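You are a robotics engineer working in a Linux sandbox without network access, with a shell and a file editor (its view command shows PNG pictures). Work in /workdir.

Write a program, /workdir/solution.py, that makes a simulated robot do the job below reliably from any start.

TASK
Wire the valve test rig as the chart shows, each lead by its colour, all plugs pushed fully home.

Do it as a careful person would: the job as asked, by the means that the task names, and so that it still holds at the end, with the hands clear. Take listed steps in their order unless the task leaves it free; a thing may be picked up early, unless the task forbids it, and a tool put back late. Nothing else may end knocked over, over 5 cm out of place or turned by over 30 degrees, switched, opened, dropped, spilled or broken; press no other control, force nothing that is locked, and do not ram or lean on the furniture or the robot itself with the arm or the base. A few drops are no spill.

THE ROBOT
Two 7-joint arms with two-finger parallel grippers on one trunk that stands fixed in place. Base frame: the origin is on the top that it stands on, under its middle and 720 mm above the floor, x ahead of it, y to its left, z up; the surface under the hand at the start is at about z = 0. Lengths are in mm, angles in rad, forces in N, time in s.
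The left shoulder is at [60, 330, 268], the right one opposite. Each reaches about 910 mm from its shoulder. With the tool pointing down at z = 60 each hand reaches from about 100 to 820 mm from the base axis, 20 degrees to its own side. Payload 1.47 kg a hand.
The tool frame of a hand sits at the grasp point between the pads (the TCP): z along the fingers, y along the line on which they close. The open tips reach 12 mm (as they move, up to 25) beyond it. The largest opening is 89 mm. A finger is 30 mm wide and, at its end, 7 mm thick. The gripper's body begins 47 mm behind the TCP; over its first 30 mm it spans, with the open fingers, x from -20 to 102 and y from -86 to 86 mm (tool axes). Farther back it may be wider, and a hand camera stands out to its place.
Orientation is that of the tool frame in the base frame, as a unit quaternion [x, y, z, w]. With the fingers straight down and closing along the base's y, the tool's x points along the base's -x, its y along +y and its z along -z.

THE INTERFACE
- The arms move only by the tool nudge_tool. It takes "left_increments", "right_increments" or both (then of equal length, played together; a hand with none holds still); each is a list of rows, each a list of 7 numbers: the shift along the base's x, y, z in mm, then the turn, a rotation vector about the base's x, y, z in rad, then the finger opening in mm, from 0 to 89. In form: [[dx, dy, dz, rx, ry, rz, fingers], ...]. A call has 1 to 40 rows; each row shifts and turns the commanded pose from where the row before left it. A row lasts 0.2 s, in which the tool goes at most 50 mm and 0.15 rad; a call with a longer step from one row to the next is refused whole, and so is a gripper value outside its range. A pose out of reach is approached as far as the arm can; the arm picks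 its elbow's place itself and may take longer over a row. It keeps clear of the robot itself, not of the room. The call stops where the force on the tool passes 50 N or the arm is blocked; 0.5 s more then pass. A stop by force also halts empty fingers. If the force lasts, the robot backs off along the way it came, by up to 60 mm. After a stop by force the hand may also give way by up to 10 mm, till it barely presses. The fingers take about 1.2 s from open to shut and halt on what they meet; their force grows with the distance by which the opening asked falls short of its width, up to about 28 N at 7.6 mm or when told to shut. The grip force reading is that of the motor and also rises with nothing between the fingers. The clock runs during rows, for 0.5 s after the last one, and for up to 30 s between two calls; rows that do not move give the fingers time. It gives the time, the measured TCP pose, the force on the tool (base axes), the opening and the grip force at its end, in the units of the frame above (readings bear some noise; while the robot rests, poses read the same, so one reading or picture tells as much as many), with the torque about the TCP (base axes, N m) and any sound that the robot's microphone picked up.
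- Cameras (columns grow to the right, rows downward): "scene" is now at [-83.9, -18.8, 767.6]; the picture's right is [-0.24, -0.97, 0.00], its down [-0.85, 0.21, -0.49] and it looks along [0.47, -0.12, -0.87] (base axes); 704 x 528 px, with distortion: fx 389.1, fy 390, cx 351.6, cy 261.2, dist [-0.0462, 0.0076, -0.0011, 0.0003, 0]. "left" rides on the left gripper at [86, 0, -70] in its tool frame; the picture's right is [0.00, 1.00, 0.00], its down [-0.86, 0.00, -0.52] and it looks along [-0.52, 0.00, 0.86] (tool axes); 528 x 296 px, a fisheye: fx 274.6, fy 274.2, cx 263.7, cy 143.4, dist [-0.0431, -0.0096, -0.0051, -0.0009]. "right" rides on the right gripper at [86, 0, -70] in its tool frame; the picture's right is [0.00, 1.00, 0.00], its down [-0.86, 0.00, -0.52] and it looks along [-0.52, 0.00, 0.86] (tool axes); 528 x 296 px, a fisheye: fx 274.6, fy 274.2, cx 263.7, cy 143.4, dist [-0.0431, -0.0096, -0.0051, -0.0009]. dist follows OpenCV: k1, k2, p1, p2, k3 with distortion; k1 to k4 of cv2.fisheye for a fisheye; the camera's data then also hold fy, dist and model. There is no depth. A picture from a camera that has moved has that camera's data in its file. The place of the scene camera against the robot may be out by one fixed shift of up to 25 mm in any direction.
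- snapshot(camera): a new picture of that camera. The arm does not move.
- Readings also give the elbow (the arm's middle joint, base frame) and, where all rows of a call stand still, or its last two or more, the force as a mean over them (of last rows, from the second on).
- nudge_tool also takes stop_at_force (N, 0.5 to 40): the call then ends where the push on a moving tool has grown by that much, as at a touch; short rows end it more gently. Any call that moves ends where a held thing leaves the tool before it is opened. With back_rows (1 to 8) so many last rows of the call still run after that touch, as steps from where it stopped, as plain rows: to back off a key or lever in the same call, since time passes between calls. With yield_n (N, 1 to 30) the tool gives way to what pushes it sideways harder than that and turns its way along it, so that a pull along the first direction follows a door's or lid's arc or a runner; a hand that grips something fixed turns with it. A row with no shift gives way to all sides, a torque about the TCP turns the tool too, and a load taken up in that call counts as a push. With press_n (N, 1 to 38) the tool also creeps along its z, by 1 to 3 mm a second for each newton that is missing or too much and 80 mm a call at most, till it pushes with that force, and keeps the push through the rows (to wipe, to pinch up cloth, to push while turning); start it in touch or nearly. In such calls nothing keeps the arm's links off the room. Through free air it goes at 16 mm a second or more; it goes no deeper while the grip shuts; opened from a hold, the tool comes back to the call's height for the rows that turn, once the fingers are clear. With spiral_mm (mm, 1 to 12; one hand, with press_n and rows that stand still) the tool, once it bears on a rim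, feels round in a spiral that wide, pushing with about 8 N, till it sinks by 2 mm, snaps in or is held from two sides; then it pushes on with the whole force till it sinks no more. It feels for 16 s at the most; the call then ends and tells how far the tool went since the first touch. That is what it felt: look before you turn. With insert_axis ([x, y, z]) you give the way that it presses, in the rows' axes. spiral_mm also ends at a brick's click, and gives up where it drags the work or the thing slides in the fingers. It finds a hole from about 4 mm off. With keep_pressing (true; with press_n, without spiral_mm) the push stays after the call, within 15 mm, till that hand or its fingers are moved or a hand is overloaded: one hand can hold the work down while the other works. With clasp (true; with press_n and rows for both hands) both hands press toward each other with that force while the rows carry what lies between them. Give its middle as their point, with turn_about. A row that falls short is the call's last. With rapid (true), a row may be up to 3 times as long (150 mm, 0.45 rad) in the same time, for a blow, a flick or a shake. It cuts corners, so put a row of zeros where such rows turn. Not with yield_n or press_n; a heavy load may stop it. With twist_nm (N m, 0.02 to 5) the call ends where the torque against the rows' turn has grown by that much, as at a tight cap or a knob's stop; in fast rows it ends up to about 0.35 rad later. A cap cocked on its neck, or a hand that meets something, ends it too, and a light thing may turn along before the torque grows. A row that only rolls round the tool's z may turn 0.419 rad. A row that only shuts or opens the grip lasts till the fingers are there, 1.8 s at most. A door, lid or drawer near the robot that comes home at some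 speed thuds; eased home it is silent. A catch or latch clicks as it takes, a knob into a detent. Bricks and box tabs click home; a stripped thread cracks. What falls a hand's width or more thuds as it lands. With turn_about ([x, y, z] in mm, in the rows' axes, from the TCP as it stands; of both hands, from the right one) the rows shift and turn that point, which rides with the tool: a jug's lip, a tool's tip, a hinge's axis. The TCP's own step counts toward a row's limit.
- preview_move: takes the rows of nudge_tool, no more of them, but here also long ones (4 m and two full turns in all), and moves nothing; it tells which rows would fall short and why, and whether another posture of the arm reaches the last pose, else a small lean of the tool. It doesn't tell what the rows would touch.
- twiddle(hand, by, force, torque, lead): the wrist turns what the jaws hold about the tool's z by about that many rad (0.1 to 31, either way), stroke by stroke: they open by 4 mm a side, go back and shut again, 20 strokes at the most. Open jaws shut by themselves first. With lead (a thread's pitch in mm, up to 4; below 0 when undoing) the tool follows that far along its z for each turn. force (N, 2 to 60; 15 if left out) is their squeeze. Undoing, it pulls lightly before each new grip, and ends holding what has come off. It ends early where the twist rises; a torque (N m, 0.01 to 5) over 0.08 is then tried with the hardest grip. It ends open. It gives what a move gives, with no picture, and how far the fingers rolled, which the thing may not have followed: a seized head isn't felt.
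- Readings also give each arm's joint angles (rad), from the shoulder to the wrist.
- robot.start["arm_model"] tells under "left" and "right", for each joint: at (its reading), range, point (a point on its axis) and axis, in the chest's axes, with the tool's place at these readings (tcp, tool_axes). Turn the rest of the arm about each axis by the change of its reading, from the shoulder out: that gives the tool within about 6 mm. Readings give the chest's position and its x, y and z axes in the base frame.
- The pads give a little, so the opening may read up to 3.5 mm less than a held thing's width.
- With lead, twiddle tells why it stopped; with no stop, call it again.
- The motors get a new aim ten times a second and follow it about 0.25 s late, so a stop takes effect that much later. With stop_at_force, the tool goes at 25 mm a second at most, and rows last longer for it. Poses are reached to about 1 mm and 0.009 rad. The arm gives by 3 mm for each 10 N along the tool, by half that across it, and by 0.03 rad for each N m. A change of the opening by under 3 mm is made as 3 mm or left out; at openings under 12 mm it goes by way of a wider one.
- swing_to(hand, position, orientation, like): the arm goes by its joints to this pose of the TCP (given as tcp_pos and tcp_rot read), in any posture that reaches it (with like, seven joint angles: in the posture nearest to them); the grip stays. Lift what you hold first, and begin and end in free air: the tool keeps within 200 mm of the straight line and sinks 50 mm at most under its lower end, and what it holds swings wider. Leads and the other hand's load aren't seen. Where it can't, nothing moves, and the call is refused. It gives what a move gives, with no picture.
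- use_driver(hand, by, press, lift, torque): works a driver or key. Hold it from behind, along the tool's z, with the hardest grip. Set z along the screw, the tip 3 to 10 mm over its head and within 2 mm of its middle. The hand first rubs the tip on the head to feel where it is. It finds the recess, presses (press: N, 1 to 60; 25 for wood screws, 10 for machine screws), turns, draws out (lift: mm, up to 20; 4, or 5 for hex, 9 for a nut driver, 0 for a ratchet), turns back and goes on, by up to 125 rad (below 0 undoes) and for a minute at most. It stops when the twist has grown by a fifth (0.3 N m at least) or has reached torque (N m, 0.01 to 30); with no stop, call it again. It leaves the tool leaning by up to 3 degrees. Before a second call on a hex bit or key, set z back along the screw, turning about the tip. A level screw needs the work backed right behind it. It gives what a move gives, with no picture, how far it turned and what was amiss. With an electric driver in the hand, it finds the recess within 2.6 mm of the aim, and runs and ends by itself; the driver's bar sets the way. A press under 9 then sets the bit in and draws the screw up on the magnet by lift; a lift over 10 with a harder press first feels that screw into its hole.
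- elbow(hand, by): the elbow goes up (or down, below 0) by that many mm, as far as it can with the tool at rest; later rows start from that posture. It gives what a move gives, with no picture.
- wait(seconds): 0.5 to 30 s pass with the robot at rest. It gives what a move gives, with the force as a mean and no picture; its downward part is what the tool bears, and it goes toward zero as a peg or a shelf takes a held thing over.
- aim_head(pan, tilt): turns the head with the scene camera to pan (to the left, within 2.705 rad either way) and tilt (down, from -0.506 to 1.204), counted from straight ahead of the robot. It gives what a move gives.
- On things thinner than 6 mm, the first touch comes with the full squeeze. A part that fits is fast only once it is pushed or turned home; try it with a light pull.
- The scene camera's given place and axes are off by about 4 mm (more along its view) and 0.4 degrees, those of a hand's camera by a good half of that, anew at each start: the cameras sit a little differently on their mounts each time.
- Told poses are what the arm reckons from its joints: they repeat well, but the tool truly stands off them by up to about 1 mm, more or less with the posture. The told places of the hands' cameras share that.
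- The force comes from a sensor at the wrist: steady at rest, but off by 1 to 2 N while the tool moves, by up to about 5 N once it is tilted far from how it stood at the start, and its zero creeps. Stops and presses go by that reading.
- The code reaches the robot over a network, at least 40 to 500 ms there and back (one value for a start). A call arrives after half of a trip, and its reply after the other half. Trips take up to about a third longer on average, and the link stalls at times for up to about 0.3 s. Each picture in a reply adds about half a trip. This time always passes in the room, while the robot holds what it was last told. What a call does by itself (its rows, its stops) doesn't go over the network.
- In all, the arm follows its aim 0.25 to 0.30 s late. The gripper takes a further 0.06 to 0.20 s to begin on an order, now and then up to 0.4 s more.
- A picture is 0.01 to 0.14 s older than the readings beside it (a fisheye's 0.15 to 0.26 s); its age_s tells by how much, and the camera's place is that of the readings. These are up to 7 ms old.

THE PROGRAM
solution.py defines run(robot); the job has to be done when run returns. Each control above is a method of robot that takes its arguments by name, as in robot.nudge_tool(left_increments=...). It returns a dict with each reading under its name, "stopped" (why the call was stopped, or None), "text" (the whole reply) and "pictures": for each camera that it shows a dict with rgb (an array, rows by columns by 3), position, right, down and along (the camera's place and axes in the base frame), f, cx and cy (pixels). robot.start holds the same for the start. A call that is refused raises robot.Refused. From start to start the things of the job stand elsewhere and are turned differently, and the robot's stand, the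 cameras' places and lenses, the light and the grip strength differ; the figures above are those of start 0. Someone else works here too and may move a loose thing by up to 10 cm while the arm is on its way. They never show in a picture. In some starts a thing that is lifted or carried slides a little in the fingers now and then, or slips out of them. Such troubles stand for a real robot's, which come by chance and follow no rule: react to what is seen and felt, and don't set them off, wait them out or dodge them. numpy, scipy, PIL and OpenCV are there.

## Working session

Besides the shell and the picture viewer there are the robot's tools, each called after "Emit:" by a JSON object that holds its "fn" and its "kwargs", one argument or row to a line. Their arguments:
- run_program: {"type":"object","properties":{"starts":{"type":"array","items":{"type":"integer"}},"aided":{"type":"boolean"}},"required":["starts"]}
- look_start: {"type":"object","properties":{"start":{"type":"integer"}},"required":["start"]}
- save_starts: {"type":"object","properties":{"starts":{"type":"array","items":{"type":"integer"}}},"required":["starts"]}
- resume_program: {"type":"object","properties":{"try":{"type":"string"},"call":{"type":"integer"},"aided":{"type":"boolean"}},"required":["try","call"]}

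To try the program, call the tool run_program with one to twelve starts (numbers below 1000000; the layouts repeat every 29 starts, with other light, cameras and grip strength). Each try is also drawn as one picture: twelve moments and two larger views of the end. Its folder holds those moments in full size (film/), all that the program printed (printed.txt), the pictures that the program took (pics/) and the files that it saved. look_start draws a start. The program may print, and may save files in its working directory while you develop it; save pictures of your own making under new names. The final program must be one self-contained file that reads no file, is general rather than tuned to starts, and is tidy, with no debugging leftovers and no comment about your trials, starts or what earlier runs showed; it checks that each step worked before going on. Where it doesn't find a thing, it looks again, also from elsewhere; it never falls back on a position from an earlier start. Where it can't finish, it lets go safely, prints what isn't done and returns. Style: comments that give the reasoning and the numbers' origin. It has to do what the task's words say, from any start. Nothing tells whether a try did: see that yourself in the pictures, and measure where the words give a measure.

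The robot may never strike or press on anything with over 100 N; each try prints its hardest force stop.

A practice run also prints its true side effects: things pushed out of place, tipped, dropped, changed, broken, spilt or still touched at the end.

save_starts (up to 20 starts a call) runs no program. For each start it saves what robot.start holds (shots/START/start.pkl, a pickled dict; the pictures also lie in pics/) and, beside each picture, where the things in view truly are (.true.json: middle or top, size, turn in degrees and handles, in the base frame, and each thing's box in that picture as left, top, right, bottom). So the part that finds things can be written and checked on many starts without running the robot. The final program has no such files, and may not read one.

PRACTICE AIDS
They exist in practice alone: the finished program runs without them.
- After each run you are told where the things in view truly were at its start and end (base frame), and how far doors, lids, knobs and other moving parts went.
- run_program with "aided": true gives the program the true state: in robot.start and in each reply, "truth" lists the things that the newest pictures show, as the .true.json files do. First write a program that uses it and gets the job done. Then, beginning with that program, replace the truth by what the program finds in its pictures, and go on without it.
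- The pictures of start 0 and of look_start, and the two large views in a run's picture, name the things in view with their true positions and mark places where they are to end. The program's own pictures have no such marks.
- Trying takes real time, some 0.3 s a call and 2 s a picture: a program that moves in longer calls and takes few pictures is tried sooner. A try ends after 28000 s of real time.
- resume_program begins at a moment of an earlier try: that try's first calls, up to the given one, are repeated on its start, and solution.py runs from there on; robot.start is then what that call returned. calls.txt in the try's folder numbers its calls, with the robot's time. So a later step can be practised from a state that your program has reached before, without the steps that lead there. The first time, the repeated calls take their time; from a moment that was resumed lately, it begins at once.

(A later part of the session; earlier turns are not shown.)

```bash
cd /workdir && cat dev.py fake.py ins.py blk.sh; cat src/x_exp4.py; nproc; free -g
```

```text
import pickle,glob,json,sys,time
for f in sorted(glob.glob('/workdir/src/[a-w]_*.py')): exec(compile(open(f).read(),f,'exec'))
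np.set_printoptions(precision=2,suppress=True,linewidth=190)
def hand_of(r,h): return np.array(r[h+'_tcp_pos']),Rotation.from_quat(r[h+'_tcp_rot']).as_matrix(),r[h+'_opening']
def load12(s):
    D=pickle.load(open(f'/workdir/runs/012_start{s}/views.pkl','rb')); st=pickle.load(open(f'/workdir/shots/{s}/start.pkl','rb'))
    M={'scene':np.zeros(3)}
    for h in HANDS:
        M[h]=calibrate_mount([View(st['pictures'][h],hand=hand_of(st,h))]+[View(v['pic'],hand=hand_of(v['r'],h)) for v in D if v['cam']==h and v['tag']=='park'])
    V={(v['tag'],v['cam']):View(v['pic'],M[v['cam']],None if v['cam']=='scene' else hand_of(v['r'],v['cam'])) for v in D}
    T={(t['name'].split()[0],tuple(t['centre'])) for v in D for t in v['truth'] if 'plug' in t['name']}
    return V,M,T
def painted(v):
    p=v.paint
    im=p['red'][...,None]*vec(255,0,0)+p['teal'][...,None]*vec(0,200,255)+p['yellow'][...,None]*vec(255,255,0)+p['black'][...,None]*vec(255,255,255)+p['mat'][...,None]*vec(0,60,0)+(1-v.clear)[...,None]*vec(70,0,70)
    return np.clip(im,0,255).astype('u1')
def save(name,im): cv2.imwrite('/workdir/v/'+name,np.ascontiguousarray(im[...,::-1]))
def load_run(d):
    M=pickle.load(open(d+'/meta.pkl','rb')); fs=[f for f in sorted(glob.glob(d+'/pics/*.png'),key=lambda f:int(f.split('/')[-1].split('_')[0])) if '/000_' not in f]
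    info=M['info']; out={}
    for m,f in zip(M['meta'],fs):
        assert f.endswith(m['cam']+'.png'),(f,m['cam'])
        m['file']=f; out[m['n']]=m
    def view(n):
        m=out[n]; pic=dict(m['pic'],rgb=cv2.imread(m['file'])[...,::-1].copy())
        return View(pic,info[m['cam']],None if m['cam']=='scene' else hand_of(m['r'],m['cam']))
    return Rig(*info['rig']),out,view
def bright(im,g=.7): im=np.array(im,float); return (255*np.clip(im/np.percentile(im,99.7),0,1)**g).astype('u1')
def tile(ims,cols):
    ims=list(ims)
    while len(ims)%cols: ims.append(np.zeros_like(ims[0]))
    return np.vstack([np.hstack(ims[i:i+cols]) for i in range(0,len(ims),cols)])
def label(im,t): im=np.ascontiguousarray(im); cv2.putText(im,str(t),(3,13),0,.45,(255,255,0),1,cv2.LINE_AA); return im
def log_states(d):
    """(n, who, hand, pose, joints, other joints, line) of each motion"""
    import re
    out=[]; last={}
    for l in open(d+'/log.txt'):
        m=re.match(r'(\d+) t\d+ (\S+) ([lr]) .*-> \[([^\]]*)\] \[([^\]]*)\].* q4 (\S+) q7 (\S+)',l)
        if not m or 'aim_h' in l: continue
        h=HANDS[m[3]=='r']; p=np.array(m[4].split(),float); e=np.radians(np.array(m[5].split(),float)); pose=np.r_[p,e[0],-e[2],e[1]]
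        Q=postures(h,p,tool_axes(*pose[3:]),0.01); Q=Q[abs(Q[:,4])<2.2]
        if not len(Q): continue
        c=abs(Q[:,6]-float(m[7]))+abs(Q[:,3]-float(m[6]))+(0.02*abs(Q-last[h]).sum(1) if h in last else 0.02*abs(Q[:,[0,2,4]]).sum(1)); last[h]=Q[c.argmin()]
        out.append((int(m[1]),m[2],h,pose,last[h],last.get(HANDS[h=='left']),l))
    return out
class Stub:
    class Refused(Exception): pass
def restore(d,n):
    """the job of a run just after its survey at call n"""
    M=pickle.load(open(d+'/meta.pkl','rb')); st=M['states'][n]; rig,P,view=load_run(d)
    rb=Stub(); rb.start=pickle.load(open('/workdir/shots/0/start.pkl','rb')); job=Job(rb); job.rig,job.scene_mount=Rig(*st['rig']),st['scene']
    for e,x in zip(job.ends,st['ends']):
        vars(e).update({k:v for k,v in x.items() if k in vars(e)}); e.plug=x['plug'] and Plug(*x['plug'])
    job.rig.boxes=np.array([*FIXTURES,*(e.box for e in job.ends if e.seated)])
    for a,k in zip(job.arms,(2,3)):
        a.read({**rb.start,**P[n+k]['r']}); a.mount=st[a.hand]; a.grip=OPEN; a.aim_error=st['aim'][k-2]
    job.table=Table(job.rig,[view(n+k) for k in (1,2,3)])
    for c in RADIUS: match_plugs(job.table,[e for e in job.ends if e.colour==c])
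    return job
def end_of(job,name): return [e for e in job.ends if e.name==name][0]
def why(job,arm,wp,opening=24):
    other=job.arms[arm is job.arms[0]]; ob=arm_balls(other.hand,other.joints)[0]; P=steps([arm.pose]+wp)
    for n in range(1,len(P)+1):
        if not plan_postures(job.rig,arm.hand,P[:n],arm.joints,ob,opening):
            p=P[n-1]; Q=usable_postures(arm.hand,tuple(p)); g=arm_gap(job.rig,arm.hand,Q,ob) if len(Q) else [0]
            return f'{arm.hand} fails at {n}/{len(P)} {p[:3].round()} {np.degrees(p[3:]).round()} hand {hand_gap(job.rig,p,opening):.0f} n {len(Q)} best gap {max(g):.0f}'
    return 'fine'
def top_view(rig,v,x0=-330,x1=20,y0=-560,y1=560,s=2):
    P=rig.to_base(grid(np.arange(x1,x0,-s),np.arange(y1,y0,-s),[3])); im=sample(np.asarray(v.picture['rgb']),v.project(P)); return im.reshape(len(np.arange(x1,x0,-s)),-1,3)
def story(d,upto=10**6,pick=None,cols=2,name='a.png'):
    rig,M,view=load_run(d); L=[l for l in open(d+'/log.txt') if l.startswith(('SURVEY','DO'))]; ims=[]
    for l,nx in zip(L,L[1:]+['']):
        if l.startswith('SURVEY') and int(l.split()[1])<=upto:
            n=int(l.split()[1]); ims.append(label(bright(top_view(rig,view(n+1))),f"{n} "+(nx.split(' socket')[0].split(' ',2)[2] if nx.startswith('DO') else '')))
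    save(name,tile(ims if pick is None else [ims[k] for k in pick],cols))
# kinematic stand-in for checking the planning logic
exec(open('dev.py').read())
LAY=pickle.load(open('layouts.pkl','rb'))
TRUE=pickle.load(open('leads29.pkl','rb'))
class Fake:
    class Refused(Exception): pass
def make(seed):
    rnd=np.random.RandomState(seed); x,y,_=LAY[seed%29]; rig=Rig(x,y)
    rb=Fake(); rb.start=pickle.load(open(f'shots/{seed%29}/start.pkl','rb')); job=Job(rb); job.rig=rig
    rows={'HEAT A':(-55,235),'LIGHT':(-125,240),'DRIVE A':(-225,220),'TRIGGER':(-70,-240),'DRIVE B':(-145,-250),'HEAT B':(-205,-215)}
    ropes={}
    for e in job.ends:
        if e.at_port: continue
        while True:
            c=vec(*rows[e.name])+rnd.uniform(-1,1,2)*(40,55); a=np.sign(c[1])*np.pi/2+rnd.uniform(-.28,.28)
            if seed<29 and e.name in TRUE[seed]:
                p0,p1=TRUE[seed][e.name]; c=(p0+p1)/2; a=np.arctan2(*(p1-p0)[::-1])
            s=np.linspace(-156,156,35); u=vec(np.cos(a),np.sin(a)); w=vec(-u[1],u[0])
            p=c+s[:,None]*u+(rnd.choice([-1,1])*16*np.sin(s/156*2*np.pi)*np.cos(s/156*np.pi/2))[:,None]*w
            p=np.vstack([p[0]-20*u,p[0]-10*u,p,p[-1]+10*u,p[-1]+20*u]); P=rig.to_base(np.c_[p,0*p[:,0]+3])
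            if seed<29 and e.name in TRUE[seed] or rig.gap(P).min()>14 and min(np.linalg.norm((P-shoulder(h))[:,:2],axis=1).min() for h in HANDS)>85 and abs(p[:,1]).max()<520: break
        ropes[e]=P; ropes[e.mate]=P[::-1]
    job.ropes=ropes; job.held=None
    return job
def plug_of(job,e):
    P=job.ropes[e]; ax=unit(P[0]-P[2]); c=P[2]+24*ax; c[2]=RADIUS[e.colour]; return Plug(e.colour,c,ax)
def drag(job,e,k,p,ax):
    P=job.ropes[e]; n=len(P)
    for it in range(8):
        fixed={j:p+(k-j)*10*ax for j in range(max(k-1,0),k+2)}
        if k==1: fixed[0]=p+10*ax
        if e.mate.seated:
            for j in range(4): fixed[n-1-j]=job.rig.socket(e.mate.name)*(1,1,0)+3*Z-(18+10*j)*X
        for j,v in fixed.items(): P[j]=v
        for order in (range(k+1,n),range(k-1,-1,-1),range(n-2,k,-1) if e.mate.seated else ()):
            for j in order:
                if j in fixed: continue
                l=j-order.step; d=P[j]-P[l]; P[j]=P[l]+d*min(1,10.2/max(np.linalg.norm(d),1e-6))
        if it<5 and e.mate.seated: P[3:-3]+=0.15*((P[2:-4]+P[4:-2])/2-P[3:-3])
        if not e.mate.seated : break
def setpose(arm,pose,q=None):
    job=arm.job
    if q is None:
        Q=postures(arm.hand,pose[:3],tool_axes(*pose[3:])); q=Q[np.abs(Q-arm.joints).sum(1).argmin()] if len(Q) else (job.story.append('!unreachable'),arm.joints)[1]
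    old=arm.pose; arm.tcp,arm.axes,arm.joints=pose[:3].copy(),tool_axes(*pose[3:]),q; job.calls+=1
    if job.held and job.held[0] is arm:
        _,e,k,way=job.held
        for t in np.linspace(0,1,6)[1:]:
            p=old+t*(pose-old); drag(job,e,k,(fingertips(p)+10*heading(p[3]))*(1,1,0)+3*Z,way*heading(p[3]))
Arm.swing=lambda arm,pose,q:setpose(arm,pose,q)
Arm.go=lambda arm,pose,**k:setpose(arm,pose)
def _n(arm,shift=(0,0,0),spin=0,**k):
    setpose(arm,moved(arm.pose,shift)); job=arm.job
    if arm.grip>0: 
        arm.opening=arm.grip
        if job.held and job.held[0] is arm: job.held=None
    elif not job.held: arm.opening=0
Arm.nudge=_n; Arm.look=lambda a:None; Arm.holds=lambda a,p:True
Job.touch_down=lambda j,arm,pose:(arm.go(pose),0)[1]
def _push(job,arm,seat,pin): arm.go(seat); return True,True
Job.push=_push
def _take(job,arm,piece,grip,then,wary=True):
    e=job.cur; job.descend(arm,[grip]+then,piece.opening)
    if isinstance(piece,Plug) and wary:
        L=(np.concatenate([np.linspace(P[:-1],P[1:],4).reshape(-1,3) for o,P in job.ropes.items() if o is not e and o is not e.mate])-piece.centre)@turn(Z,piece.yaw)
        if ((L[:,0]>-21)&(L[:,0]<6)&(abs(L[:,1])<20)).any() or ((L[:,0]>0)&(L[:,0]<14+PIN[e.colour])&(abs(L[:,1])<4)).any(): raise NoRoom('hemmed')
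    arm.go(grip); P=job.ropes[e]; k=1 if isinstance(piece,Plug) else max(np.linalg.norm(P-piece.centre+9*piece.axis,axis=1).argmin(),2)
    job.held=(arm,e,k,np.sign((P[k-1]-P[k+1])@piece.axis)); arm.grip=SHUT; arm.opening=2*piece.radius
    return piece,grip
Job.take=_take
_rake=Job.rake
def rake(job,e,arm,poses):
    _rake(job,e,arm,poses); p=plug_of(job,e); edge=poses[1][:3]+tool_axes(*poses[1][3:])@(24*Z)
    for t in np.linspace(0,1,5): drag(job,e,1,(p.centre-14*p.axis)*(1,1,0)+3*Z+t*(edge[0]-15-p.centre[0])*X,p.axis)
Job.rake=rake
def _survey(job,more=()):
    job.table=T=Table(job.rig,[])
    for c in RADIUS:
        m=np.zeros(len(T.spots))
        for e,P in job.ropes.items():
            if e.colour==c:
                D=np.linspace(P[:-1],P[1:],5).reshape(-1,3)
                for d in grid((-2,2),(-2,2),[0]): m[T.index(D+d)]=1
                if not e.seated:
                    p=plug_of(job,e); m[T.index(p.centre+grid(np.arange(-14,15,2),np.arange(-7,8,2),[0])@turn(Z,p.yaw).T)]=1
        T.covers[c]=m
    for e in job.ends:
        if not e.seated:
            p=plug_of(job,e); e.awkward&=e.plug is not None and np.linalg.norm(p.centre-e.plug.centre)<12; e.plug,e.loose=p,True
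Job.survey=_survey
_moves=Job.moves
def moves(job):
    t=time.time(); m=next(_moves(job),None); job.tmax=max(job.tmax,time.time()-t)
    if m:
        job.cur=m[1]; p=job.rig.from_base(m[1].plug.centre)
        job.story.append(m[0].__name__[0].replace('c','')+m[2].hand[0].upper()+':'+''.join(w[0] for w in m[1].name.split())+('(%.0f,%.0f,%.0f)'%(*p[:2],np.degrees(m[1].plug.yaw)) if m[0].__name__!='connect' else '%+.0f'%np.degrees(m[4][1])*int(m[4][1]!=0)+('w%.0f'%np.degrees(m[1].plug.yaw))*int(m[4][0]!=0)+'LOOP'*int(abs(m[4][0]-m[3][3])>3.6))); yield m
Job.moves=moves
def draw(job):
    im=np.full((330,620,3),60,'u1'); f=lambda P:np.round(np.c_[310-job.rig.from_base(P)[:,1]/2,60-job.rig.from_base(P)[:,0]/2]).astype(np.int32)
    for b in FIXTURES[:8]: cv2.rectangle(im,*map(tuple,f(job.rig.to_base(b)).tolist()),(150,150,150))
    for c,r in ((shoulder('left'),32),(shoulder('right'),32),(0*X,26)): cv2.circle(im,tuple(f(c[None])[0].tolist()),r,(200,200,200))
    for e,P in job.ropes.items():
        col=dict(red=(255,0,0),teal=(0,200,255),yellow=(255,255,0),black=(0,0,0))[e.colour]; cv2.polylines(im,[f(P)],False,col,2); p=plug_of(job,e); cv2.polylines(im,[f(np.array([p.tail,p.centre+14*p.axis]))],False,col,6)
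    return im
if __name__=='__main__':
    import builtins
    for seed in map(int,sys.argv[1:]):
        job=make(seed); job.calls=0; job.story=[]; job.tmax=0; t=time.time(); im0=draw(job)
        for a in job.arms: a.job=job
        print=lambda s:job.story.append('!'+s.split(': ')[1][:12])
        try:
            for arm in sorted(job.arms,key=lambda arm:arm.side*(job.rig.origin-arm.tcp)[1]): job.park(arm)
            for arm in job.arms:
                arm.set_grip(OPEN)
            job.work()
        except Setback as s: job.story.append('STOP '+str(s))
        left=[(e.name,*np.round(job.rig.from_base(plug_of(job,e).centre)[:2]),round(np.degrees(plug_of(job,e).yaw))) for e in job.to_do()]
        builtins.print(seed,job.rig.origin[:2].astype(int),'OK' if not left else 'FAIL',len(job.story),'%.0fs/%.0fs'%(time.time()-t,job.tmax),*(job.story if left else [s for s in job.story if s[0] in 'rt!' or set(s)&set('+-w')])[:40],*['%s(%.0f,%.0f,%d)'%l for l in left][:4],flush=True)
        save(f'fake{seed}.png',np.hstack([im0,draw(job)]))
import sys,re
# one line per action
P=lambda l:[float(x) for x in re.search(r'-> \[([^\]]*)\]',l).group(1).split()]
F=lambda l:[float(x) for x in re.search(r'F \[([^\]]*)\]',l).group(1).split()]
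for d in sys.argv[1:]:
    print(d)
    blocks=[]
    for l in open(d+'/log.txt'):
        if l.startswith('DO'): blocks.append([l])
        elif blocks: blocks[-1].append(l)
    last=None;rep=0
    for b in blocks:
        head=b[0].split(' socket')[0][3:]; pr=' '.join(l[6:].strip().split(': ')[-1] for l in b if l.startswith('PRINT') and ': ' in l)
        push=[l for l in b if ' push<' in l]; ops=[re.search(r' op (\S+)',l).group(1) for l in b if ' take<' in l and '->' in l]
        s=''
        if push:
            ins=[l for l in b if ' insert<' in l and '->' in l]; 
            s=f"probes {len(ins)-2} steps {len(push)} Fmax {max(-F(l)[0] for l in push):.0f} dyz {P(push[-1])[1]-P(ins[1])[1]:.1f} {P(push[-1])[2]-P(ins[1])[2]:.1f} "+('snap' if any('snap' in l for l in push) else 'NOSNAP')
        gaps=[int(re.search(r'gap (\S+)',l).group(1)) for l in b if ' gap ' in l]
        key=(head.split(' ',1)[1],pr)
        if key==last and pr: continue
        last=key
        print(f"  {head:34} op {ops[-1] if ops else '-':5} gap {min(gaps) if gaps else 0:3} {s} {pr[:50]}")
#!/bin/bash
# blk.sh RUN N [pattern] : the log block of one action
awk "/^DO $2 /{f=1} /^SURVEY/{f=0} f" runs/$1/log.txt | grep -E "${3:-.}" | sed -E 's/ t[0-9]+ / /; s/\[ +/[/g; s/  +/ /g; s/stopped in row [0-9]+ \((left|right) hand\)/STOP/' | cut -c1-${W:-170}

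np.set_printoptions(precision=2,suppress=True,linewidth=200)
def run(robot):
    job=Job(robot); job.rig=Rig(423,-138); d=np.radians
    for arm in job.arms: job.park(arm); arm.set_grip(24)
    for arm in job.arms:
        h,s=arm.hand,arm.side; home=(arm.pose,arm.joints)
        def rep(t): print(h[0],t,arm.tcp.round(),arm.joints,arm.stopped[:60])
        def sw(q):
            _,_,p,R=forward(h,q)
            try: arm.read(robot.swing_to(hand=h,position=p[0].tolist(),orientation=Rotation.from_matrix(R[0]).as_quat().tolist(),like=q.tolist())); rep('swing'); return True
            except robot.Refused as e: print(h[0],'refused',q,str(e)[:60]); return False
        def flip(p,yaw,sign):
            Q=postures(h,vec(*p)*(1,s,1),tool_axes(d(yaw)*s,.17),0.02); Q=Q[(abs(Q[:,2])<1.3)&(abs(Q[:,0])<2)&(Q[:,4]*sign>2)]
            return Q[(abs(Q[:,4]-sign*2.8)+.2*abs(Q[:,2])).argmin()]
        q=flip((245,380,200),60,1)
        if not sw(q):
            for k in np.linspace(arm.joints,q,7)[1:]:
                if not sw(k): break
        if abs(arm.joints[4])>2:
            sw(flip((235,400,103),70,1))
            for v in ((0,0,-60),(-25,0,0),(-25,0,0),(-25,0,0),(-20,0,0),(0,0,60)):
                try: arm.nudge(v,step=10); rep('nudge')
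                except Setback as e: print(e)
            sw(flip((235,400,103),70,1)); sw(flip((245,380,200),60,1))
        sw(home[1])
2
               total        used        free      shared  buff/cache   available
Mem:               3           0           3           0           0           3
Swap:              0           0           0
```

View /workdir/start0/pics/000_scene.png

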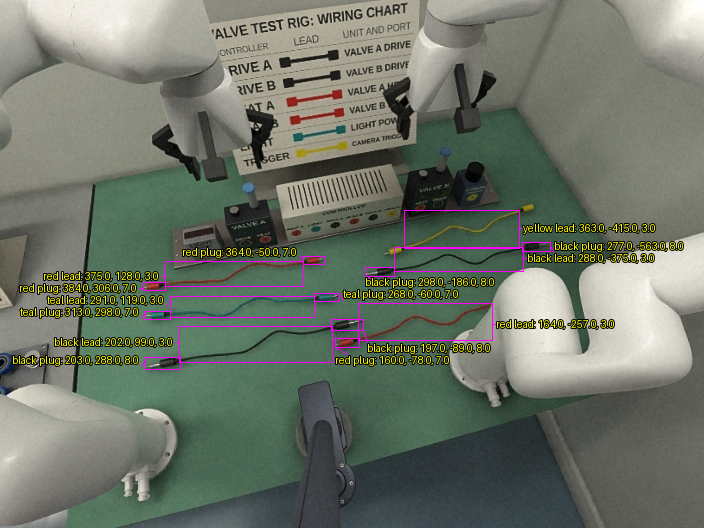

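```bash
cd /workdir && python3 ins.py runs/018_start0 runs/018_start9 | head -50; W=200 ./blk.sh 018_start0 $(grep -m3 '^DO' runs/018_start0/log.txt | tail -1 | cut -d' ' -f2) | head -70
```

```text
runs/018_start0
  45 rake right HEAT A               op -     gap  61  the plug does not slide
  75 connect right HEAT A            op 13.9  gap  60 probes 1 steps 10 Fmax 21 dyz 0.6 -0.4 snap 
  124 connect left TRIGGER           op 13.9  gap  48 probes 1 steps 12 Fmax 19 dyz 0.4 0.5 snap 
  175 connect left DRIVE B           op 23.8  gap  42  the lead is not where it was seen
  195 connect left DRIVE B           op 15.8  gap  41 probes 1 steps 19 Fmax 23 dyz 1.2 -1.4 snap 
  251 connect right LIGHT            op 13.9  gap  61  no way to the socket
  279 tow left LIGHT                 op 16.8  gap 112  the fingers did not take hold cleanly
  353 connect right DRIVE A          op 15.5  gap  60 probes 1 steps 18 Fmax 27 dyz 0.4 0.1 snap 
  409 connect left HEAT B            op 13.9  gap  32 probes 1 steps 11 Fmax 21 dyz 0.1 0.5 snap 
  457 connect left VALVE A HEAT      op 13.5  gap  97 probes 1 steps 10 Fmax 25 dyz 0.2 0.6 snap 
  501 tow left VALVE B HEAT          op 16.8  gap  24  the fingers did not take hold cleanly
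  538 connect left VALVE A DRIVE     op 15.8  gap  85 probes 1 steps 17 Fmax 14 dyz 0.1 -0.7 snap 
  592 connect right VALVE B DRIVE    op 15.8  gap  60 probes 1 steps 18 Fmax 28 dyz -0.5 -0.5 snap 
  644 tow left VALVE B HEAT          op 16.5  gap  38  the fingers did not take hold cleanly
  716 connect left LIGHT POWER       op 13.9  gap 107 probes 1 steps 11 Fmax 25 dyz -0.2 -0.2 snap 
  760 connect right CAMERA TRIGGER   op 13.9  gap  61 probes 7 steps 19 Fmax 23 dyz -0.9 0.4 snap 
  818 tow left LIGHT                 op 16.5  gap 134  the fingers did not take hold cleanly
  929 tow left VALVE B HEAT          op 16.8  gap  32  the fingers did not take hold cleanly
  1040 tow left LIGHT                op 16.5  gap 131  the fingers did not take hold cleanly
  1151 tow left VALVE B HEAT         op 16.5  gap  40  the fingers did not take hold cleanly
  1258 tow left LIGHT                op 16.5  gap 130  the fingers did not take hold cleanly
  1369 tow left VALVE B HEAT         op 16.8  gap  31  the fingers did not take hold cleanly
  1476 tow left LIGHT                op 16.5  gap 126  the fingers did not take hold cleanly
  1587 tow left VALVE B HEAT         op 16.5  gap  34  the fingers did not take hold cleanly
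  1696 tow left LIGHT                op 16.5  gap 126  the fingers did not take hold cleanly
  1770 tow left LIGHT                op 16.5  gap 124  the fingers did not take hold cleanly VALVE B HEAT
runs/018_start9
  55 rake right HEAT A               op -     gap  20  
  92 connect right HEAT A            op 14.0  gap  35 probes 1 steps 10 Fmax 14 dyz 0.1 -0.5 snap 
  143 rake left TRIGGER              op -     gap  40  the finger did not get behind the plug
  167 connect left DRIVE B           op 23.9  gap 104  the lead is not where it was seen
  189 connect left DRIVE B           op 16.0  gap  94 probes 1 steps 16 Fmax 23 dyz 0.7 0.5 snap 
  243 connect right LIGHT            op 14.0  gap  35 probes 1 steps 13 Fmax 20 dyz 0.8 0.7 snap 
  293 tow right DRIVE A              op -     gap  28  the right arm was held up
  314 connect right DRIVE A          op 16.0  gap  10 probes 1 steps 21 Fmax 29 dyz 0.3 -0.9 snap 
  373 connect left HEAT B            op 14.0  gap  61 probes 1 steps 9 Fmax 19 dyz 0.8 0.2 snap 
  419 connect left VALVE A HEAT      op 14.0  gap  98 probes 1 steps 10 Fmax 25 dyz -0.3 -1.0 snap 
  463 connect right VALVE B HEAT     op 13.7  gap -18 probes 1 steps 9 Fmax 23 dyz 0.3 1.7 snap 
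  509 connect right VALVE B DRIVE    op 15.7  gap   9 probes 1 steps 19 Fmax 35 dyz 0.6 -0.4 snap 
  562 connect right CAMERA TRIGGER   op 14.0  gap  20 probes 1 steps 10 Fmax 26 dyz 0.5 0.9 snap 
  606 tow right LIGHT POWER          op 16.7  gap  17  the fingers did not take hold cleanly TRIGGER, VAL
DO 124 connect left TRIGGER socket [423.8 -251.1 40. ] aim [0. 0. 0.]
125 travel<descend l swing -> [287.2 188.9 402.1] [25.8 0.1 15.2] F [0. 0.4 0.2] M [-6 1 2] op 24.1 gap 218 q4 2.02 q7 -2.20 
126 travel<descend l swing -> [294.3 101.7 354.8] [39.7 0.1 10.2] F [-0.2 0.4 0.2] M [-6 -2 2] op 24.1 gap 168 q4 2.13 q7 -1.90 
127 travel<descend l swing -> [302.2 13.8 307.3] [53.8 0.1 4.8] F [-0.2 0.2 0.3] M [-4 -3 1] op 24.1 gap 109 q4 2.11 q7 -1.55 
128 travel<descend l swing -> [309.3 -73.4 260.1] [67.7 0.3 -0. ] F [-0.1 0.1 -0.1] M [-2 0 1] op 24.1 gap 104 q4 1.95 q7 -0.95 
129 travel<descend l swing -> [316.4 -161.5 212.3] [81.8 0.2 -4.9] F [-0.3 0.3 0.1] M [-5 -3 0] op 24.1 gap 116 q4 1.61 q7 -0.41 
130 travel<descend l swing -> [324.1 -248.4 165.1] [95.8 0.1 -10.1] F [-0.2 0.1 -0.2] M [-2 -3 1] op 24.1 gap 57 q4 0.98 q7 -0.20 
131 travel<descend l swing -> [345.7 -248.3 103.3] [95.8 0.1 -10.1] F [-0.1 -0.2 -0.2] M [5 -2 0] op 24.1 gap 58 q4 1.02 q7 -0.25 
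132 take<connect l nudge [-0.4 0.2 -1.2] -> [344.5 -248.4 102.2] [95.8 -0.3 -10. ] F [-0.1 0.1 0. ] M [-2 -2 0] op 24.1 gap 57 q4 1.04 q7 -0.24 
133 take<connect snap left
134 take<connect l nudge [-1. 1. -50.1] -> [343.7 -246.7 51.5] [96.3 0.2 -10. ] F [-0.1 0.1 0. ] M [-2 -1 1] op 24.1 gap 61 q4 1.10 q7 -0.23 
135 take<connect snap left
136 take<connect l nudge stop [-0.9 -0.7 -6.4] -> [342.8 -247.4 45.5] [95.8 0.1 -9.9] F [0. 0.1 0. ] M [-1 0 1] op 24.1 gap 61 q4 1.10 q7 -0.23 
137 touch_down<take l nudge stop [-0. 0. -22.4] -> [343.2 -247.6 27.3] [95.7 -0.3 -9.9] F [-0.3 0.6 0.6] M [-3 -2 0] op 24.1 gap 61 q4 1.11 q7 -0.22 STOP: the force on the tool changed by as much as w
138 touch_down<take l nudge [0. 0. 0.5] -> [343.2 -247.6 27.3] [95.7 -0.3 -9.9] F [-0.2 0.4 0.2] M [-3 -2 0] op 24.1 gap 61 q4 1.11 q7 -0.22 
139 take<connect l nudge [0. 0. 0.] -> [343.3 -247.6 27.4] [95.7 -0.3 -9.9] F [0. 0.2 0.5] M [-4 -3 0] op 13.9 gap 61 q4 1.11 q7 -0.22 
140 connect<work snap left
141 connect<work l nudge [-0.5 0.2 74.7] -> [342.2 -247.7 102.5] [95.8 0. -10.3] F [0. 0.2 -0.1] M [-5 1 1] op 13.9 gap 57 q4 1.03 q7 -0.24 
142 travel<connect l swing -> [333. -248.5 100.8] [71.8 0.1 -10. ] F [0. 0. -0.2] M [-1 1 2] op 13.9 gap 51 q4 1.16 q7 -0.60 
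143 travel<connect l swing -> [324. -249.2 98.8] [48. 0.1 -10. ] F [-0.1 0.2 -0.2] M [-3 -2 1] op 13.9 gap 51 q4 1.29 q7 -0.94 
144 travel<connect l swing -> [324.1 -250.2 97.1] [24.1 0.1 -10. ] F [0. 0.3 0. ] M [-5 0 1] op 13.9 gap 48 q4 1.41 q7 -1.34 
145 travel<connect l swing -> [324.1 -250.8 94.6] [0.1 0.1 -10. ] F [0.1 0.1 -0.1] M [-3 1 1] op 13.9 gap 55 q4 1.51 q7 -1.74 
146 travel<connect l swing -> [370.7 -251.8 95.4] [0.2 0.1 -10. ] F [-0.3 0.4 -0.4] M [-8 -5 1] op 13.9 gap 59 q4 1.40 q7 -1.83 
147 insert<connect l nudge [0.7 0.7 -35. ] -> [371.8 -250.6 59.7] [-0.2 0. -10.1] F [-0.1 0.4 -0.2] M [-5 -2 0] op 13.9 gap 60 q4 1.42 q7 -1.82 
148 insert<connect l nudge stop [8.6 -0.5 0.7] -> [380.2 -251. 60.1] [-0.2 0. -10.1] F [0. 0.2 -0.1] M [-4 0 0] op 13.9 gap 62 q4 1.40 q7 -1.83 
149 insert<connect snap left
150 insert<connect l nudge [2.7 -0.1 0.3] -> [382.7 -251.7 60.6] [0.2 -0. -10.1] F [0. 0.2 -0.1] M [-3 -1 1] op 13.9 gap 63 q4 1.39 q7 -1.83 
151 push<insert l nudge [5. -0. 0.] -> [387.3 -250.6 60.5] [0.2 -0. -9.6] F [-0.8 0.7 0.1] M [-3 -3 2] op 13.9 gap 65 q4 1.37 q7 -1.85 
152 push<insert l nudge [2.7 0.1 0.1] -> [388.5 -250.9 60.4] [-0.2 0.2 -9.9] F [-3.7 3.4 0.7] M [0 5 12] op 13.9 gap 65 q4 1.37 q7 -1.85 
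153 push<insert l nudge [2.7 1. 0.2] -> [389.2 -250.5 60.7] [-0.1 0. -9.5] F [-5.6 2.8 0.7] M [1 5 10] op 13.9 gap 67 q4 1.37 q7 -1.86 
154 push<insert l nudge [2.7 0.8 0.2] -> [392. -250.1 60.4] [-0.2 -0.2 -10. ] F [-4.6 0.3 -0.3] M [-5 9 1] op 13.9 gap 67 q4 1.38 q7 -1.86 
155 push<insert l nudge [2.7 0. -0.1] -> [392.6 -250.2 60.4] [-0. -0.1 -10. ] F [-7.4 2.2 0.8] M [-1 9 8] op 13.9 gap 67 q4 1.37 q7 -1.85 
156 push<insert l nudge [2.7 0.6 0.3] -> [393.3 -250.4 60.5] [-0.1 -0.1 -9.8] F [-10.3 2.5 1.5] M [-2 13 8] op 13.9 gap 68 q4 1.36 q7 -1.86 
157 push<insert l nudge [2.7 0.7 0.5] -> [393.6 -250.5 60.5] [-0.1 0.2 -9.8] F [-11.9 2.2 0.4] M [-1 20 8] op 13.9 gap 68 q4 1.35 q7 -1.86 
158 push<insert l nudge [2.7 0.6 0.1] -> [394.2 -250.4 60.4] [-0.2 0.2 -9.6] F [-14.6 2.3 1. ] M [-2 24 8] op 13.9 gap 69 q4 1.35 q7 -1.87 
159 push<insert l nudge [2.7 0.6 0.3] -> [398.1 -250.5 60.5] [-0.1 -0.3 -9.8] F [-12.9 -0.3 -0.3] M [-5 27 -1] op 13.9 gap 70 q4 1.35 q7 -1.87 HEARD snap 
160 push<insert l nudge [2.7 -0.1 -0.1] -> [398.8 -250.6 60.6] [-0.1 0. -9.6] F [-15.9 2.6 1.3] M [0 27 3] op 13.9 gap 70 q4 1.34 q7 -1.87 
161 push<insert l nudge [2.7 0.7 0.4] -> [398.8 -250.7 60.6] [0. 0.1 -9.6] F [-18.7 2.7 1.5] M [-4 36 -3] op 13.9 gap 70 q4 1.34 q7 -1.87 
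162 push<insert l nudge [-15.9 -4. -2.1] -> [398.8 -250.6 60.6] [0.1 -0.1 -9.8] F [-1. 0.4 -0.1] M [-7 -2 0] op 13.9 gap 70 q4 1.35 q7 -1.86 
163 connect<work l nudge [0. 0. 0.] -> [398.8 -250.6 60.6] [0.1 -0.1 -9.8] F [-0.3 0.5 0. ] M [-8 -4 0] op 23.8 gap 70 q4 1.35 q7 -1.86 
164 let_go<work l nudge [0. 0. 39.4] -> [398.6 -249.9 100.1] [0.2 -0.1 -9.8] F [0.1 0.4 -0.1] M [-6 1 -1] op 23.8 gap 70 q4 1.33 q7 -1.88 
165 travel<park l swing -> [361.6 -249.9 132.5] [0.1 -0.2 -9.8] F [0. 0.1 0.4] M [-2 1 0] op 23.8 gap 73 q4 1.40 q7 -1.80 
166 travel<park l swing -> [324. -249.8 165. ] [0.2 -0.2 -9.8] F [-0.2 0.4 -0.1] M [-6 -3 0] op 23.8 gap 74 q4 1.44 q7 -1.70 
167 travel<park l swing -> [316.2 -164.5 213. ] [1.5 -0.4 -5. ] F [0.1 0.4 0.1] M [-5 2 0] op 23.8 gap 89 q4 1.75 q7 -1.80 
168 travel<park l swing -> [309. -79.5 260.8] [3. -0.3 0.2] F [-0.1 0.5 0.1] M [-8 1 1] op 23.8 gap 106 q4 1.93 q7 -2.06 
169 travel<park l swing -> [301.5 6.3 307.7] [4.4 -0. 5.1] F [0. 0.4 0. ] M [-6 0 1] op 23.8 gap 108 q4 2.02 q7 -2.34 
170 travel<park l swing -> [295. 91.5 355.6] [5.9 -0.2 10.2] F [0. 0.4 0.1] M [-6 1 1] op 23.8 gap 139 q4 2.03 q7 -2.49 
171 travel<park l swing -> [287.2 176.6 402.7] [7.2 -0.3 14.8] F [-0.1 0.4 0.2] M [-5 -1 2] op 23.8 gap 176 q4 1.96 q7 -2.59 
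172 travel<park l swing -> [279.9 261.9 450. ] [8.3 -0.1 19.9] F [-0.3 0.7 0.1] M [-9 -3 3] op 23.8 gap 204 q4 1.80 q7 -2.69 
173 scene_view<survey snap scene
174 survey<work snap left
175 survey<work snap right
```

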